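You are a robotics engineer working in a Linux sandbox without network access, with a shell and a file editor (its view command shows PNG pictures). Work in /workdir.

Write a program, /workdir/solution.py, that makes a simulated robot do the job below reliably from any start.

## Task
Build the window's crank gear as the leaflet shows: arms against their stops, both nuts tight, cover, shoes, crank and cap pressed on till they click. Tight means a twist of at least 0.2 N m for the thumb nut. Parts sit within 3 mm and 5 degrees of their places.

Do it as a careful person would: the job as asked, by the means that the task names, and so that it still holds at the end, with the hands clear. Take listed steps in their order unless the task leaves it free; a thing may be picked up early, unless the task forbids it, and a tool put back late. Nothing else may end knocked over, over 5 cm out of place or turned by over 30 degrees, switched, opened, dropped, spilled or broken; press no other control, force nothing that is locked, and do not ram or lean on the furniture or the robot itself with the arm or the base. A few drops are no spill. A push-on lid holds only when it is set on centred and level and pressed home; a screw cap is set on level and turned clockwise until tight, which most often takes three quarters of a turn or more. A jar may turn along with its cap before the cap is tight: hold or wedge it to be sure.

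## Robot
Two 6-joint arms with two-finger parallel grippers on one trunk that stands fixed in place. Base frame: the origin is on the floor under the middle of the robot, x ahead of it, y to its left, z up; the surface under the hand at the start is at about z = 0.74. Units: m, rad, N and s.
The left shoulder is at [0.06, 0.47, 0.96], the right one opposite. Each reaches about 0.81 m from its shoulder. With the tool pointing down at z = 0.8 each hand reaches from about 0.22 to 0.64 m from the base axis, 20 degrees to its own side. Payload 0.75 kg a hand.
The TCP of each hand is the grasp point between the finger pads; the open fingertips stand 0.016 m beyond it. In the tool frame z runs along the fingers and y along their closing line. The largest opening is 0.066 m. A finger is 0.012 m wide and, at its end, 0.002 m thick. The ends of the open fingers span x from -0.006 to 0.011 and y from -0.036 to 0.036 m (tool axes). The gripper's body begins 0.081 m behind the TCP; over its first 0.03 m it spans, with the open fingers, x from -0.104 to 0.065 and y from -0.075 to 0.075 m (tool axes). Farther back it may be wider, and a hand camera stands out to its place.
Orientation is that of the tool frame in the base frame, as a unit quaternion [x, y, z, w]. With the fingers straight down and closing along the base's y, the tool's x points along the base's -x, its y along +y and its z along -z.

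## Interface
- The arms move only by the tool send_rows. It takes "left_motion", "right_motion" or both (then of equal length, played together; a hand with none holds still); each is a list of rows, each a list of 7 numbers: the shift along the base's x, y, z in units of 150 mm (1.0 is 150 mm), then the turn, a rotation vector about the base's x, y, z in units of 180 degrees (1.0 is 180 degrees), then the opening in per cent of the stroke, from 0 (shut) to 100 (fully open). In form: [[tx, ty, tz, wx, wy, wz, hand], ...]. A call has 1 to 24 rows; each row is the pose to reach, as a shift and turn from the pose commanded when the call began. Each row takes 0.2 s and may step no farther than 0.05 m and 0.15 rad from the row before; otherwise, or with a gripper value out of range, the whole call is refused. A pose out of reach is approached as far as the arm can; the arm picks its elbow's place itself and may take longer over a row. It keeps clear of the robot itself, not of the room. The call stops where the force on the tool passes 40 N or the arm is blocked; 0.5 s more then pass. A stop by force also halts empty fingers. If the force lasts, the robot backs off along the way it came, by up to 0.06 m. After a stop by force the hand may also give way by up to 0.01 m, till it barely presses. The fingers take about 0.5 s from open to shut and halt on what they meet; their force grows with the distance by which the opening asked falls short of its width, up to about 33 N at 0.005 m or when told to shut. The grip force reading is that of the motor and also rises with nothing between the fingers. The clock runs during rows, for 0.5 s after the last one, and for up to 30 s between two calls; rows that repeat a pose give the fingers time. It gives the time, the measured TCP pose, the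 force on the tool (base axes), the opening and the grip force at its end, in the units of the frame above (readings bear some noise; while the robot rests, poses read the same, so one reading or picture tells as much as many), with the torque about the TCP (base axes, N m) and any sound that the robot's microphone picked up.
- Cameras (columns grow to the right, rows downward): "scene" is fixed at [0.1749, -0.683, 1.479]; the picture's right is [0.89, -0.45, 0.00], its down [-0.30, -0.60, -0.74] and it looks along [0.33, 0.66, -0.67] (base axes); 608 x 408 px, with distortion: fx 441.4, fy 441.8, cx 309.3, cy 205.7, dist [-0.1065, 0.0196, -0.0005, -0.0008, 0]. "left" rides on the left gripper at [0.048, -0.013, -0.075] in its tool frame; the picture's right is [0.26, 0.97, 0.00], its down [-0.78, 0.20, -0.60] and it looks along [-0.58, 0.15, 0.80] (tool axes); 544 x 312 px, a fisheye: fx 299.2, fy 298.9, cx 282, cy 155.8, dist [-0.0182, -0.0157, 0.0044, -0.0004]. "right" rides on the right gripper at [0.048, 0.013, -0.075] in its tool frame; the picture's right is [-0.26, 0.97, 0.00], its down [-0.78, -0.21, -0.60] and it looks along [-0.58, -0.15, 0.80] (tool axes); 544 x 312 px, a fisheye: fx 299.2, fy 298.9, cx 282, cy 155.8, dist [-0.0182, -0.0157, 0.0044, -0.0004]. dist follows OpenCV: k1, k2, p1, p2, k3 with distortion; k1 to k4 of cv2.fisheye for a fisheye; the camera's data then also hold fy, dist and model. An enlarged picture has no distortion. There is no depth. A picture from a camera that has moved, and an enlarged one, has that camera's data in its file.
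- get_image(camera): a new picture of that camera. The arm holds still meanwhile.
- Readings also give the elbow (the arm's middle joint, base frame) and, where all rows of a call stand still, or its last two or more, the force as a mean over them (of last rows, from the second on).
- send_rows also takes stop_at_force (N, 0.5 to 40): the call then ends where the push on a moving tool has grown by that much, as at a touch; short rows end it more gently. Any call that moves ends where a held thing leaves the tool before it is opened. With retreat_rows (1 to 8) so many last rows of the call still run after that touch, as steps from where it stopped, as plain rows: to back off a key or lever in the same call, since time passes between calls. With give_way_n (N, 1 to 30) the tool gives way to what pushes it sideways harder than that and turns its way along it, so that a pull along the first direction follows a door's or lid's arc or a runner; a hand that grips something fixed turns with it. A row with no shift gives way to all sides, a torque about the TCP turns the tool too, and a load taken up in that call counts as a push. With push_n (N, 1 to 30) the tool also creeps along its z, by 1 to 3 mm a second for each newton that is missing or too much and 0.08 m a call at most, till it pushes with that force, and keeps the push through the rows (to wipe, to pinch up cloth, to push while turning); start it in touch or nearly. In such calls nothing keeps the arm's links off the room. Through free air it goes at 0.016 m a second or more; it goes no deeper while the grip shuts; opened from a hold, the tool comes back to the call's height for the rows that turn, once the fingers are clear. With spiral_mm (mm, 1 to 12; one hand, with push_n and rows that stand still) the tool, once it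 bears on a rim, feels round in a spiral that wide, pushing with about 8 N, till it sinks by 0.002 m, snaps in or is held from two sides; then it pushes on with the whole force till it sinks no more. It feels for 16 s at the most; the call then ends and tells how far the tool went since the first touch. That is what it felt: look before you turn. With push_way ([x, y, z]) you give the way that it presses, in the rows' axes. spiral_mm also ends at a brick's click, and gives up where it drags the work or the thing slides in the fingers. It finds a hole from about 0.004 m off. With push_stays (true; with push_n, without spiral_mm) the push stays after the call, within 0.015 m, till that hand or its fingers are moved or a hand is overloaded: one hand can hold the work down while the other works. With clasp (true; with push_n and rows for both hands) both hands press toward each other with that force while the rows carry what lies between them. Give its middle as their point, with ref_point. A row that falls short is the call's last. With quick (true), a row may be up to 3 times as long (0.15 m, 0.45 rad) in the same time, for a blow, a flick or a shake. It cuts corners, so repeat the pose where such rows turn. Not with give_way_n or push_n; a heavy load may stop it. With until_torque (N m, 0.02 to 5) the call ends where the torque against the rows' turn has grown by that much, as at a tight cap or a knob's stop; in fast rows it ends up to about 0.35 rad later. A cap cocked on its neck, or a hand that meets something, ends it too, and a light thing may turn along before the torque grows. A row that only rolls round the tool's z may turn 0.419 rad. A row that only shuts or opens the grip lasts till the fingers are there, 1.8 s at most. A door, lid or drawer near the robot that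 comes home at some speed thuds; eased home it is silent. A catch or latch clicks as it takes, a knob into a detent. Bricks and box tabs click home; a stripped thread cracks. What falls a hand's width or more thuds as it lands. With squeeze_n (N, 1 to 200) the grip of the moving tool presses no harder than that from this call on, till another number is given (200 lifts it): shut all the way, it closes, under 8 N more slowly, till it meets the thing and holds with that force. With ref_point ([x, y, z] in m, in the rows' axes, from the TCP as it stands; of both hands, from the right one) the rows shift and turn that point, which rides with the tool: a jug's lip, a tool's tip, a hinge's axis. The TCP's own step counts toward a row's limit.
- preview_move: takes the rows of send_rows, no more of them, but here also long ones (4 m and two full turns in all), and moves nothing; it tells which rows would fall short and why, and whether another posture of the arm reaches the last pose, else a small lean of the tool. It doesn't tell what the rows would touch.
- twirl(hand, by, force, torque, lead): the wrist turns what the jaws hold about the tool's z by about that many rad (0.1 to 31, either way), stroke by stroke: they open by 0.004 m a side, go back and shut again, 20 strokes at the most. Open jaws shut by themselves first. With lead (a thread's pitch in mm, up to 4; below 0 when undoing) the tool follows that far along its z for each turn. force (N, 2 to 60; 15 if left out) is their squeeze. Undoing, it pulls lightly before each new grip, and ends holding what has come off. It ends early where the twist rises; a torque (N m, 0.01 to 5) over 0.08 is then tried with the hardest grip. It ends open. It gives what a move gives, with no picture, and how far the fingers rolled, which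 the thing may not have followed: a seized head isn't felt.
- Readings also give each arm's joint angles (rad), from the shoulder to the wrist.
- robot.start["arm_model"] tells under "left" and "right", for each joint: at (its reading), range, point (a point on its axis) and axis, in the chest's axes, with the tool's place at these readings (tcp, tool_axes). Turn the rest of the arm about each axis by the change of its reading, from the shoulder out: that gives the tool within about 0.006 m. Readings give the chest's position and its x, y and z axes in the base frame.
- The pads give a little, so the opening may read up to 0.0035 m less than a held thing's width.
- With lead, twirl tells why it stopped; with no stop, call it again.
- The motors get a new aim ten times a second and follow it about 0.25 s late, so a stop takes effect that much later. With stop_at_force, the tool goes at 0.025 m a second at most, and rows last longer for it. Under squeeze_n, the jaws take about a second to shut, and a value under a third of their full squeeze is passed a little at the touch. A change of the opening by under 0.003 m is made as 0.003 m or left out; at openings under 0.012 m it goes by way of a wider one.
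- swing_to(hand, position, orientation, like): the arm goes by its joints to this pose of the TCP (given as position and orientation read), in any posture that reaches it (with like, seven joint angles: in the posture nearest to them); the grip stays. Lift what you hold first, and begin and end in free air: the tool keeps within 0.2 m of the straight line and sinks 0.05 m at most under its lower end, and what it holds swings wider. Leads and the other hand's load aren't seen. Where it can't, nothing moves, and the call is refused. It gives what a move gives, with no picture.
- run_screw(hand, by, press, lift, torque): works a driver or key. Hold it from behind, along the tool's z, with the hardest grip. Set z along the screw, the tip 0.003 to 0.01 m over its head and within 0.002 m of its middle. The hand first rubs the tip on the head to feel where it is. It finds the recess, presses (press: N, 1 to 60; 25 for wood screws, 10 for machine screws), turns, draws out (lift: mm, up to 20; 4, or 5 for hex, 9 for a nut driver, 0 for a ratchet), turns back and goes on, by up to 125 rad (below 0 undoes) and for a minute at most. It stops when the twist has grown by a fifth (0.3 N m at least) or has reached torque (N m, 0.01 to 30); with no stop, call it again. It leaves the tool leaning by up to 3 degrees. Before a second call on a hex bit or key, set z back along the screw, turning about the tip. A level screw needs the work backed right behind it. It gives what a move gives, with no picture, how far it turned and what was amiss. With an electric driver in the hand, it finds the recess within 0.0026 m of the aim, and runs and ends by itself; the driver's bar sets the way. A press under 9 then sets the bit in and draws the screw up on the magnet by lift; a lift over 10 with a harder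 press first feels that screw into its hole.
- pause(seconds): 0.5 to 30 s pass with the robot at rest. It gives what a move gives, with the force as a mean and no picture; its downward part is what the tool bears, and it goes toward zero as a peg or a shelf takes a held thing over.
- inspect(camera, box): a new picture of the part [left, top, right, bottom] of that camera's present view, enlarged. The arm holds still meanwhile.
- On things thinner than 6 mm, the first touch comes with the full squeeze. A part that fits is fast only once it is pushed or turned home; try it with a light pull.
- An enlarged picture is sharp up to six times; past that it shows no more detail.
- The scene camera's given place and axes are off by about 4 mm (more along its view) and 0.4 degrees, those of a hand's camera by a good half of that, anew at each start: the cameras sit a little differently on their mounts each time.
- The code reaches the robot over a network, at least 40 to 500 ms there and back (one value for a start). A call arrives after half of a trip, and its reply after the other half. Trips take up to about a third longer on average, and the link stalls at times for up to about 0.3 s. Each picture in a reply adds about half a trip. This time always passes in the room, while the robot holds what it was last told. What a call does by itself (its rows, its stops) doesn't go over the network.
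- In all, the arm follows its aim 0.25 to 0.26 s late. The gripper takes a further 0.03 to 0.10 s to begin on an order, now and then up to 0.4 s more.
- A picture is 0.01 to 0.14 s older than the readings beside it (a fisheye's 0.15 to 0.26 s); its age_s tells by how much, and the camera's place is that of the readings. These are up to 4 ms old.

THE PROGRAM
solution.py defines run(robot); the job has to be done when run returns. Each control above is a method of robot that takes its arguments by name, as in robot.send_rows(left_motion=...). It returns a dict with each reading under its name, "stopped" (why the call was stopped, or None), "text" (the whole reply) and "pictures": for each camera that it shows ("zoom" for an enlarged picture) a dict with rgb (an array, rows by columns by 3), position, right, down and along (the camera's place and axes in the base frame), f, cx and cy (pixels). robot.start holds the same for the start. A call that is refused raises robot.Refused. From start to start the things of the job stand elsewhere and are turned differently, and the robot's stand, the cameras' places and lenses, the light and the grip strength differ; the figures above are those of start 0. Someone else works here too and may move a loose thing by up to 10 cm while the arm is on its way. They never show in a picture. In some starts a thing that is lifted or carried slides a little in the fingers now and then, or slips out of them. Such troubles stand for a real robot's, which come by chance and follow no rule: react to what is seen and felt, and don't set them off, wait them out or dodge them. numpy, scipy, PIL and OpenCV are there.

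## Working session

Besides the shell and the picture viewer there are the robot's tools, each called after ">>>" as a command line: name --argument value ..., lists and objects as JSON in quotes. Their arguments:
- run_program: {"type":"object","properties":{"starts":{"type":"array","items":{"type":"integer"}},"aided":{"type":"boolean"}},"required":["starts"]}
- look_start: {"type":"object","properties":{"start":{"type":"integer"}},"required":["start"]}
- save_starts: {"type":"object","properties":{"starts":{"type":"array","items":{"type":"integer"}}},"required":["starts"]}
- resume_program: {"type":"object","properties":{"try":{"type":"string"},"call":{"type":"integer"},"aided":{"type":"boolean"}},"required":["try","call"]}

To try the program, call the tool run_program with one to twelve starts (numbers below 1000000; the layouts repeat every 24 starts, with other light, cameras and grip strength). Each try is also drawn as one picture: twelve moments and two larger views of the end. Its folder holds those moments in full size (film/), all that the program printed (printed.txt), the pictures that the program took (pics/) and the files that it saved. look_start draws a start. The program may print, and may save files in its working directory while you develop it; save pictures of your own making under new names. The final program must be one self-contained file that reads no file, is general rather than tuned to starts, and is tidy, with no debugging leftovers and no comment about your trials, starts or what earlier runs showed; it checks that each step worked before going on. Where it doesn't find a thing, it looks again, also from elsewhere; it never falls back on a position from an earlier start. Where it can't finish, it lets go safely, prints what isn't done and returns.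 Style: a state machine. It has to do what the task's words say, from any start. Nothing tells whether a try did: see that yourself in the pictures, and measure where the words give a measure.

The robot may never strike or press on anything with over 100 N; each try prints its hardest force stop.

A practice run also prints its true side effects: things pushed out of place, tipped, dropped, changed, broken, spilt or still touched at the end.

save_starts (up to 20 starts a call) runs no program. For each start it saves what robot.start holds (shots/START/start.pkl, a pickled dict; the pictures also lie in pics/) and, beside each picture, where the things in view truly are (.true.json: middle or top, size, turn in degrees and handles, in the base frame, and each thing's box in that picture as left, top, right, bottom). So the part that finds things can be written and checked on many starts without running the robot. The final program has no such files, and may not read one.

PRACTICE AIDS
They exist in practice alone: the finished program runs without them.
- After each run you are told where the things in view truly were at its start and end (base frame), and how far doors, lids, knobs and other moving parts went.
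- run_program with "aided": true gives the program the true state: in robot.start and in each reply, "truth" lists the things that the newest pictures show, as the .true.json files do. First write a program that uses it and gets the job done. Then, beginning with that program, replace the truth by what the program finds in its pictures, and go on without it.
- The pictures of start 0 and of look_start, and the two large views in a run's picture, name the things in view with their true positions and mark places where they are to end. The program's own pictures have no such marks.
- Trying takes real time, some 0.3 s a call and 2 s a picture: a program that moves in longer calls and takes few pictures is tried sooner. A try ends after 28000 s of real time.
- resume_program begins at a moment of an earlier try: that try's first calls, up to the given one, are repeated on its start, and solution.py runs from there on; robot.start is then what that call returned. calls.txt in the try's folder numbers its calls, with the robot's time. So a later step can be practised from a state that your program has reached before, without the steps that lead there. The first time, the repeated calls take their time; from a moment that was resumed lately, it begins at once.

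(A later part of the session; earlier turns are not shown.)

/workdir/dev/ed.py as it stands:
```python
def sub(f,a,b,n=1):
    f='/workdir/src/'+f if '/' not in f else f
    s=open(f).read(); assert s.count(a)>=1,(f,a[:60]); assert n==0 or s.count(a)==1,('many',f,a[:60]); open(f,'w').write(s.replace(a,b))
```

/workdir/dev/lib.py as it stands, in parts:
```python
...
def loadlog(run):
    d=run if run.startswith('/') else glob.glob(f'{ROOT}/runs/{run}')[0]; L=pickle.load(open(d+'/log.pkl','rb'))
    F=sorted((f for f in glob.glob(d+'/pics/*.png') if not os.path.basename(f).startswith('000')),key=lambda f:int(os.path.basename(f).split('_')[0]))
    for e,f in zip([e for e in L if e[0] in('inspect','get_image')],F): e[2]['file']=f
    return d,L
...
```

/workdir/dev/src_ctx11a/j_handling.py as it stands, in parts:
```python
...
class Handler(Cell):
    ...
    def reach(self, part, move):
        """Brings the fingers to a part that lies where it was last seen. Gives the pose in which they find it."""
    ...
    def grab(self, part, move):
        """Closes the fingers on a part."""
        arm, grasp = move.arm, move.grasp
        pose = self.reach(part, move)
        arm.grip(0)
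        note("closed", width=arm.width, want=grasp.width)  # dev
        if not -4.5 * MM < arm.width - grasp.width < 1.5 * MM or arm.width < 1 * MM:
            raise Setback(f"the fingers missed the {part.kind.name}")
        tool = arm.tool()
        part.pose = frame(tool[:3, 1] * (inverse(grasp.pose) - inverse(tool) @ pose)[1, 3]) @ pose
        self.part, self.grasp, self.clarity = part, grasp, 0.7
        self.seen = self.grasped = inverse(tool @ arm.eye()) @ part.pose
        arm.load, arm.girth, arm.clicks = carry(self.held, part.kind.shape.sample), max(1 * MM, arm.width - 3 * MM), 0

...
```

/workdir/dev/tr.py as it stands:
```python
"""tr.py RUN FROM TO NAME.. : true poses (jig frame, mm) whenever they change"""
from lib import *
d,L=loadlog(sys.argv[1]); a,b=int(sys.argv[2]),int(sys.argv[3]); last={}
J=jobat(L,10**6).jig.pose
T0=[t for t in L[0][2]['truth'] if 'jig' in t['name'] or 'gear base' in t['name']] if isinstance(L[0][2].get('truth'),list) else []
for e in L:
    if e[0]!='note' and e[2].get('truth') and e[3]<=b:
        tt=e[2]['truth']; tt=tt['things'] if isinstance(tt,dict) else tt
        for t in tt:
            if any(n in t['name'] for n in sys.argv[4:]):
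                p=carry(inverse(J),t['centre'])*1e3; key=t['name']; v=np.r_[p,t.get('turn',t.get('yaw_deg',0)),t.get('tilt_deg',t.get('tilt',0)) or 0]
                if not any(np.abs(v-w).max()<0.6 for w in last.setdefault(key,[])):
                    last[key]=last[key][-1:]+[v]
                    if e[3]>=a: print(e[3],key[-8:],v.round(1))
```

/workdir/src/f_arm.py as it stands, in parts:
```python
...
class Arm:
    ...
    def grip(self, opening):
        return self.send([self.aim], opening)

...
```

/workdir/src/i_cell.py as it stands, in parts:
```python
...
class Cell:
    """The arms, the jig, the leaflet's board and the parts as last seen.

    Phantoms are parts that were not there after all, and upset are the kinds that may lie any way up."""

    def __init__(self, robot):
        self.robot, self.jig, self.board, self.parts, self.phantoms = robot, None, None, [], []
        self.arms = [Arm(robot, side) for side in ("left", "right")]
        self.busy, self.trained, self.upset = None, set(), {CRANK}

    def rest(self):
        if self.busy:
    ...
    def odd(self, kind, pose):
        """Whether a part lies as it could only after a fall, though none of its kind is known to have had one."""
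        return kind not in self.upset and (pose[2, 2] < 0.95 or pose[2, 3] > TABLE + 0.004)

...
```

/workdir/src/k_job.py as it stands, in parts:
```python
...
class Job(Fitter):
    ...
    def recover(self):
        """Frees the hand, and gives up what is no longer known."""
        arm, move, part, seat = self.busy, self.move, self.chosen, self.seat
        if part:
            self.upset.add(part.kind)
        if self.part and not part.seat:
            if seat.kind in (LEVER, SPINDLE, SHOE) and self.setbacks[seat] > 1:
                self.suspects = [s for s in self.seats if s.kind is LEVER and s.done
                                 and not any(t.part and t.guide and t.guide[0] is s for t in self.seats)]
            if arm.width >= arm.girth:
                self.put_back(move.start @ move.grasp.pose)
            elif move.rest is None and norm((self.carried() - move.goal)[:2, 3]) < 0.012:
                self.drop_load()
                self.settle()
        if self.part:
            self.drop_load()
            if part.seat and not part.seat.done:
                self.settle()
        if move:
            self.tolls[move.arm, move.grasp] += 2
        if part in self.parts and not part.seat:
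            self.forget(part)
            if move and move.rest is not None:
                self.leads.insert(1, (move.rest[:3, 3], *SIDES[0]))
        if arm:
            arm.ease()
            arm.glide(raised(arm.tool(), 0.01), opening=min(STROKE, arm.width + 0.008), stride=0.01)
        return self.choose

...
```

```bash
cd /workdir/dev; cat > a_tmp.py <<'E'
from ed import sub
sub('k_job.py','''        if part:
            self.upset.add(part.kind)
''','')
sub('j_handling.py','''        pose = self.reach(part, move)
        arm.grip(0)
''','''        pose = self.reach(part, move)
        self.upset.add(part.kind)
        arm.grip(0)
''')
sub('i_cell.py','and upset are the kinds that may lie any way up.','and upset are the kinds that may have come to lie any way up.')
sub('i_cell.py','"""Whether a part lies as it could only after a fall, though none of its kind is known to have had one."""','"""Whether a part lies as it could only after a fall, though none of its kind has been upset."""')
E
python a_tmp.py; cd ..; python dev/brief.py '025*' | sed -E 's/ chk[0-9.]+\[[^]]*\]//g' | awk '/^##/{s=substr($2,10)} {n=gsub(/p/,"p",$0); m=$0; sub(/.* L[-0-9]+ /,"",m); k=gsub(/p/,"p",m); d=m; sub(/[^.].*/,"",d); if (k>=4 || length(d)>=3 || m ~ /S\[/) print s,$0}' | grep -v "^.. ##" | cut -c1-130
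```

```text
72 280 508s er ring r2.8 L30 .pv-0.4  <311 SETBACK there is no way to take the spacer ring to it> <317 SETBACK there is no way to 
73 359 665s p plate l5.9 L23 .pv27.0 ppv14.5 pv3.8 ppppppp <455 SETBACK the top plate does not go in>v-17.5 
73 473 863s p plate l6.2 L23 .. S[-1 0 -2 6 62 14]pv28.8 pv0.9 
73 828 1651s cover l1.1 L24 .ppv15.3 pv1.5  <889 event ['heard: snap']>
73 898 1779s shoe r1.1 L24 ....pv1.3  <942 event ['heard: snap']>
73 1015 1997s crank l3.0m0 L9. .. S[-0 1 -7 -30 30 2]v0.5 
73 1071 2122s crank l0.9 L17 . S[-1 4 -9 243 117 2]pv2.7 . <1118 event ['heard: snap']>
74 71 177s bushing l4.1 L35 .ppppv4.7 ppppppv-0.7 
74 206 420s hed arm r2.5m0 L29 . S[-0 -0 -5 42 -50 -4]v0.0 
74 418 825s p plate r1.6 L35 .. <437 event ['stopped in row 5 (right hand): the held thi> <438 SETBACK what the right hand held ha
74 937 1985s shoe r0.6 L17 ....ppv7.1  <987 event ['heard: snap']>
74 997 2104s crank l9.4m0 L48 ...v0.6 
74 1033 2179s crank l2.6 L35 ...p <1066 event ['heard: pop']>v7.0 v3.2 . <1091 event ['heard: snap']>.
75 77 206s bushing l3.2 L35 ....pv-0.1 
75 230 477s hed arm r1.5 L23 . S[-0 -1 -3 -40 34 -3]pv0.8 
75 827 1709s shoe r1.4m0 L24 ...v0.6 
75 903 1849s crank l3.7m0 L-2 . <915 event ['stopped in row 7 (left hand): the held thin> <916 SETBACK what the left hand held has
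75 925 1909s crank l2.5 L30 ..pv2.5 . <978 event ['heard: snap']> <994 SETBACK there is no way to take the cap to its place> <1015
77 806 1877s shoe r4.3 L40 .pppv1.1  <851 event ['heard: snap']>
78 81 172s bushing r3.3 L35 ...pppv-0.2 
78 828 1560s shoe r0.7 L17 .pppv1.3  <872 event ['heard: snap']>
79 248 700s hed arm l1.2 L29 .pv1.0  <280 SETBACK there is no way to take the spacer ring to it> <290 SETBACK there is no way to t
79 312 855s er ring r5.1 L40 .ppv-0.2  <348 SETBACK there is no way to take the spacer ring to it> <355 SETBACK there is no way to
80 875 1792s shoe l0.5 L10 ...pv0.7  <914 event ['heard: snap']>
80 980 2007s crank l0.9 L16 . <1002 event ['heard: pop']>p <1003 event ['heard: snap']>pv3.2 
81 196 414s hed arm r6.7 L34 .ppv12.6 pv15.8  S[-0 -0 7 91 0 1]ppppppv0.8 
81 456 904s p plate l4.5 L23 .pv30.5 ppv12.7 pppv8.1 pv3.4 pppp <555 SETBACK the top plate does not go in>v-18.5 
81 574 1116s p plate l6.3 L24 .pp S[0 1 5 223 1 -13]pp S[-0 1 3 157 -7 4]pv26.7 pppppp S[-0 1 1 66 5 1]pppp <693 SETBACK the top p
81 1196 2443s shoe r1.0 L24 .ppppppppv1.0  <1282 event ['heard: snap']>
81 1385 2811s crank l7.6m0 L47 .....v1.6 
81 1431 2902s crank l0.9 L17 .pv3.7 . <1478 event ['heard: snap']>. <1506 SETBACK there is no way to take the cap to its place> <1
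82 349 666s p plate r1.1 L29 .. <368 event ['stopped in row 6 (right hand): the held thi> <369 SETBACK what the right hand held ha
82 384 811s p plate r1.9 L29 .pv26.8 pv4.0 ppv-0.2 
82 445 915s umb nut r0.7 L17 ...pv7.8 ..
82 762 1695s cover r2.5 L29 .pv2.2  S[-1 2 0 89 37 -3] <809 event ['heard: snap']>
82 924 2012s crank l5.6 L30 .pv2.9 . <972 event ['heard: snap']>. <1002 SETBACK there is no way to take the cap to its place>
83 75 173s bearing r4.7 L40 .pppppv3.8 
83 310 580s er ring r4.7 L40 ...ppv-0.8  <359 SETBACK there is no way to take the spacer ring to it> <365 SETBACK there is no way 
```

```bash
cd /workdir/dev; grep -l "pop" ../runs/0[12]*/notes.txt; awk '$1>=993 && $1<=1010' ../runs/025_start80/notes.txt | cut -c1-140; python tr.py 025_start80 990 1012 crank cover spindle shoe | tr '\n' ';' | cut -c1-900; echo; awk '$1>=1058 && $1<=1072' ../runs/025_start74/notes.txt | cut -c1-140; python tr.py 025_start74 1055 1075 crank cover spindle shoe| tr '\n' ';' | cut -c1-900; grep -h heard ../runs/025_start80/notes.txt
```

```text
../runs/025_start74/notes.txt
../runs/025_start80/notes.txt
993 2026s study score=0.67 twist=[0.2 -0.5 -0.1 -1.3 5.6 21.7] lscore=0.67 width=[22.3]
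993 @fit
995 2030s sight score=0.69 twist=[-0.5 -0.1 -0.2 0.3 -1.9 1.5] count=248
995 2030s study score=0.60 twist=[0.3 -0.4 -0.3 -10.1 12.4 22.6] lscore=0.61 width=[22.3]
997 2032s sight score=0.70 twist=[-0.5 -0.1 -0.2 0.7 -1.6 1.1] count=237
997 2032s study score=0.58 twist=[0.4 -0.4 -0.3 -8.2 6.2 24.5] lscore=0.57 width=[22.3]
997 2032s guide score=0.68 twist=[-0.1 -0.1 0.1 19.2 22.1 0.0] count=62 aside=[1.5 -1.5 72.1]
1002 2041s event text=['heard: pop']
1002 2041s peck spot=[0.0 0.0] was=[-3.5 -1.4 0.5] now=[-1.3 -1.3 0.3] force=[-7.2 6.6 5.0]
1003 2043s event text=['heard: snap']
1003 2043s peck spot=[0.0 0.0] was=[-1.3 -1.3 0.3] now=[0.7 -1.5 -6.3] force=[-0.5 0.6 0.5]
1003 2043s down planned=7.5m off=[2.7 -0.9 5.7 -2.7 2.2 -0.1] force=[-0.5 0.6 0.5]
1004 2045s down planned=4.0m off=[0.6 -1.4 3.2 2.2 3.7 -0.7] force=[10.9 -7.9 -2.2]
1005 2048s down planned=0.5m off=[0.6 -1.3 3.1 -5.7 -0.2 3.9] force=[-1.8 0.4 5.2]
1006 2049s down planned=-3.0m off=[2.3 -0.8 3.2 -11.2 -5.5 3.7] force=[0.1 -0.5 7.7]
1009 @check
1010 2056s sight score=0.73 twist=[-0.3 -0.5 -0.2 -1.1 -3.2 0.2] count=241
1010 2056s check score=0.40 twist=[-0.0 -0.5 3.4 5.4 3.6 22.1] misfit=0.45
991 ow crank [-212.3 -104.9   15.     0.     0. ];992 ow crank [-213.3 -105.9   37.     0.     0. ];994 ow crank [ -2.7  -4.1 126.    0.    1. ];996 ow crank [ -2.7  -2.1 115.    0.    1. ];998 ow crank [ -0.7  -3.1 114.    0.    1. ];999 ow crank [ -0.7  -2.1 106.    0.    1. ];1000  spindle [-24.8 -14.   50.    0.    1. ];1000 ow crank [ -2.7  -3.1 101.    0.    1. ];1001 ow crank [ -1.7  -3.1 101.    0.    1. ];1002  spindle [-23.8 -13.   50.    0.    3. ];1002 e collar [-24.8 -14.   48.    0.    2. ];1002 ar cover [-3.7 -3.1 58.   0.   0. ];1002 ow crank [  0.3  -2.1 101.    0.    1. ];1003  spindle [-23.8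 -15.   50.    0.    2. ];1003 e collar [-24.8 -15.   48.    0.    0. ];1003 ow crank [ 1.3 -1.1 94.   0.   1. ];1004  spindle [-24.8 -16.   50.    0.    1. ];1004 e collar [-24.8 -15.   48.    0.    1. ];1004 ow crank [ 0.3 -2.1 92.   0.   1. ];1005 ow crank [-0.7 -2.1 92.   0.   1

1059 2223s sight score=0.79 twist=[-0.2 0.1 -0.1 0.7 0.2 -0.2] count=210
1059 2223s study score=0.72 twist=[0.6 -0.4 0.1 -3.8 1.8 -20.2] lscore=0.73 width=[22.9]
1059 2223s guide score=0.80 twist=[-0.0 -0.1 0.0 -3.3 -0.7 -0.0] count=124 aside=[-0.0 0.1 72.0]
1064 2232s peck spot=[0.0 0.0] was=[-1.4 0.2 -0.9] now=[-0.5 0.3 -1.7] force=[-2.1 1.2 3.2]
1065 2234s peck spot=[0.0 0.0] was=[-0.5 0.3 -1.7] now=[1.2 0.2 -5.0] force=[-1.2 0.6 1.2]
1065 2234s down planned=7.5m off=[1.0 0.3 7.0 -1.6 0.9 1.9] force=[-1.2 0.6 1.2]
1066 2236s event text=['heard: pop']
1066 2236s down planned=4.0m off=[0.9 0.8 3.8 1.7 -3.4 -1.0] force=[-5.4 5.2 2.5]
1067 2238s down planned=0.5m off=[1.5 0.5 3.2 -1.4 -6.0 -1.7] force=[-1.3 0.2 4.5]
1068 2240s down planned=-3.0m off=[3.2 0.7 3.2 -6.9 -14.5 -3.5] force=[1.1 -2.1 6.5]
1069 2242s press want=8 off=[-0.7 1.4 -0.1 -0.1 3.4 3.7] force=[1.1 -1.7 11.6] clicks=0
1070 2244s press want=11 off=[-0.4 1.5 -0.2 3.1 6.9 3.9] force=[-5.6 4.8 15.5] clicks=0
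1071 2246s press want=14 off=[-0.4 1.4 -0.2 7.6 12.3 3.9] force=[1.6 -1.9 17.5] clicks=0
1072 2248s press want=16 off=[-0.7 1.8 -0.4 8.5 15.5 5.1] force=[-4.3 3.6 19.4] clicks=0
1056 ow crank [ -1.2 -12.5 125.    0.    1. ];1058 ow crank [ -1.2 -12.5 113.    0.    1. ];1060 ow crank [ -1.2 -12.5 112.    0.    1. ];1061 ow crank [ -1.2 -14.5 106.    0.    1. ];1062 ow crank [ -1.2 -14.5 103.    0.    1. ];1063 ow crank [ -1.2 -15.5  99.    0.    1. ];1064 ow crank [ -1.2 -14.5  98.    0.    1. ];1065 ow crank [  0.8 -13.5  95.    0.    0. ];1066  spindle [-24.2 -27.5  50.    0.    0. ];1066 ar cover [ -3.2 -16.5  59.    0.    0. ];1066 ow crank [ -0.2 -13.5  92.    0.    1. ];1067  spindle [-24.2 -27.5  50.    0.    1. ];1067 ow crank [  0.8 -12.5  92.    0.    1. ];1068  spindle [-23.2 -26.5  50.    0.    1. ];1068 e collar [-24.2 -26.5  48.    0.    0. ];1068 ow crank [  1.8 -11.5  91.    0.    1. ];1069  spindle [-24.2 -26.5  50.    0.    0. ];1069 ow crank [ -0.2 -12.5  92.    0.    0. ];1070  spindle [-24.2 -26.5  50.    0.    1. ];1070 ow crank [ -0.2 -11.5
793 1634s event text=['heard: snap']
838 1716s event text=['heard: snap']
914 1854s event text=['heard: snap']
1002 2041s event text=['heard: pop']
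1003 2043s event text=['heard: snap']
1050 2117s event text=['heard: snap']
```

```bash
cd /workdir/dev; cat > a_tmp.py <<'E'
from see import *
for s in (73,74,75,76,77,78,80,81,82):
    d,L=loadlog(f'025_start{s}'); out=f'{s}'; last=None; ax=None; on=False
    for e in L:
        if e[2]=='=====': kind=e[1]['kind']; out+=f' |{kind[-5:]}' if on else ''
        if e[0]=='note': continue
        for l in e[2].get('text','').splitlines():
            if l.startswith('heard'): on=True; out+=f' <{e[3]}{l[6:]}>'
        for t in e[2].get('truth') or []:
            if 'foot bearing' in t['name'] and 0.757<t['centre'][2]<0.7585: ax=np.array(t['centre'])
            if 'cover' in t['name'] and on:
                v=np.r_[(np.array(t['centre'])-ax)*1e3-[11,-21,40],t['yaw']+90,t['tilt']].round().astype(int)
                if last is None or (v!=last).any(): out+=f" {e[3]}({','.join(map(str,v))})"; last=v
    print(out[:640])
E
python a_tmp.py; grep -E "centre|press" ../runs/025_start74/notes.txt | head -8 | cut -c1-130
```

```text
73 <889 snap> 889(0,0,1,-1,1) 890(1,0,1,-1,1) 892(1,0,0,-1,0) |shoe <942 snap> |shoe |shoe <1006 snap> |crank |crank |crank 1085(0,-1,0,-1,0) 1095(1,-1,0,-1,0) 1096(1,0,0,-1,0) 1100(1,-1,0,-1,0) 1101(1,0,0,-1,0) 1102(0,-1,0,-1,0) 1103(0,0,0,-1,0) <1118 snap> |cap <1155 snap> 1155(0,1,0,-1,0)
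74 <865 snap> 865(0,-1,1,2,2) 866(0,-1,1,2,1) |shoe |shoe <926 snap> |shoe <987 snap> |crank |crank <1066 pop> 1066(0,0,1,-1,0) <1091 snap> |cap <1148 snap>
75 <768 snap> 768(1,0,0,1,0) |shoe <818 snap> |shoe |shoe <894 snap> |crank |crank <978 snap> |cap <1064 snap> 1065(1,-1,0,1,0) 1067(1,0,0,1,0) 1085(2,-1,0,1,0)
76 <679 snap> 679(1,0,0,1,1) 680(1,0,0,1,0) |shoe |shoe <749 snap> |shoe <787 snap> |crank 821(0,-1,0,1,0) 823(0,0,0,1,0) <825 snap> 841(0,-1,0,1,0) 842(0,0,0,1,0) 844(1,-1,0,1,0) |cap 875(1,0,0,1,0) 876(0,-1,0,1,0) <878 snap> 878(0,0,0,1,0)
77 <797 snap> 797(0,0,0,-1,1) 798(0,0,0,-1,0) |shoe <851 snap> |shoe |shoe <915 snap> |crank |crank <1003 snap> |cap <1042 snap> 1043(1,0,0,-1,0)
78 <748 snap> 748(0,0,0,-1,1) 749(0,0,0,-1,0) |shoe |shoe <817 snap> |shoe <872 snap> |crank |crank 936(1,0,0,-1,0) 938(0,0,0,-1,0) <960 snap> |cap <997 snap>
80 <793 snap> 793(0,0,1,-1,2) 796(1,0,0,-1,1) |shoe <838 snap> |shoe |shoe <914 snap> |crank |crank |crank <1002 pop> 1002(1,0,0,-1,0) <1003 snap> |cap 1045(1,-1,0,-1,0) <1050 snap>
81 <1187 snap> 1187(0,0,0,-1,0) |shoe <1282 snap> |shoe |shoe <1350 snap> |crank |crank |crank 1454(1,-1,0,-1,0) 1455(0,1,0,-1,0) 1457(0,0,0,-1,0) 1463(1,-1,0,-1,0) 1477(1,0,0,-1,0) <1478 snap> 1496(1,-1,0,-1,0) 1498(2,-1,0,-1,0) |cap 1547(1,-1,0,-1,0) <1550 snap> 1550(2,0,0,-1,0) 1551(1,0,0,-1,0) 1553(2,-1,0,-1,0)
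82 <809 snap> 809(0,0,0,0,1) 812(0,0,0,0,0) |shoe |shoe <876 snap> |shoe <914 snap> |crank 948(1,-1,0,0,0) 950(0,0,0,0,0) 953(0,-1,0,0,0) 954(1,-1,0,0,0) 969(1,0,0,0,0) 971(1,-1,0,0,0) <972 snap> 996(1,0,0,0,0) |cap |cap 1075(1,-1,0,0,0) <1078 snap> 1078(1,0,0,0,0) 1080(2,0,0,0,0)
849 1808s centre off=[1.4 1.1 6.7 9.2 -4.1 -0.4]
853 1816s centre off=[1.5 1.1 6.5 9.6 -4.0 -5.4]
857 1825s centre off=[1.6 1.2 6.6 6.7 -3.0 -3.5]
861 1833s centre off=[1.8 1.3 6.3 8.2 -3.4 -2.1]
862 1835s press want=8 off=[0.1 0.1 -0.0 -24.6 -28.5 15.4] force=[2.5 4.8 10.7] clicks=0
863 1837s press want=11 off=[-0.2 0.1 -0.1 -38.4 -41.9 25.9] force=[2.6 5.9 14.4] clicks=0
864 1839s press want=14 off=[-0.6 -0.1 -0.6 -52.4 -54.3 34.5] force=[11.5 12.6 16.2] clicks=0
865 1841s press want=17 off=[-0.7 -0.0 -1.9 -65.1 -67.5 43.2] force=[4.7 9.0 18.8] clicks=1
```

```bash
cd /workdir; wc -l src/*
```

```text
    88 src/a_head.py
   209 src/b_solids.py
   136 src/c_shapes.py
   108 src/d_camera.py
   106 src/e_fit.py
   302 src/f_arm.py
   202 src/g_survey.py
   309 src/h_plan.py
   209 src/i_cell.py
   402 src/j_handling.py
   326 src/k_job.py
  2397 total
```

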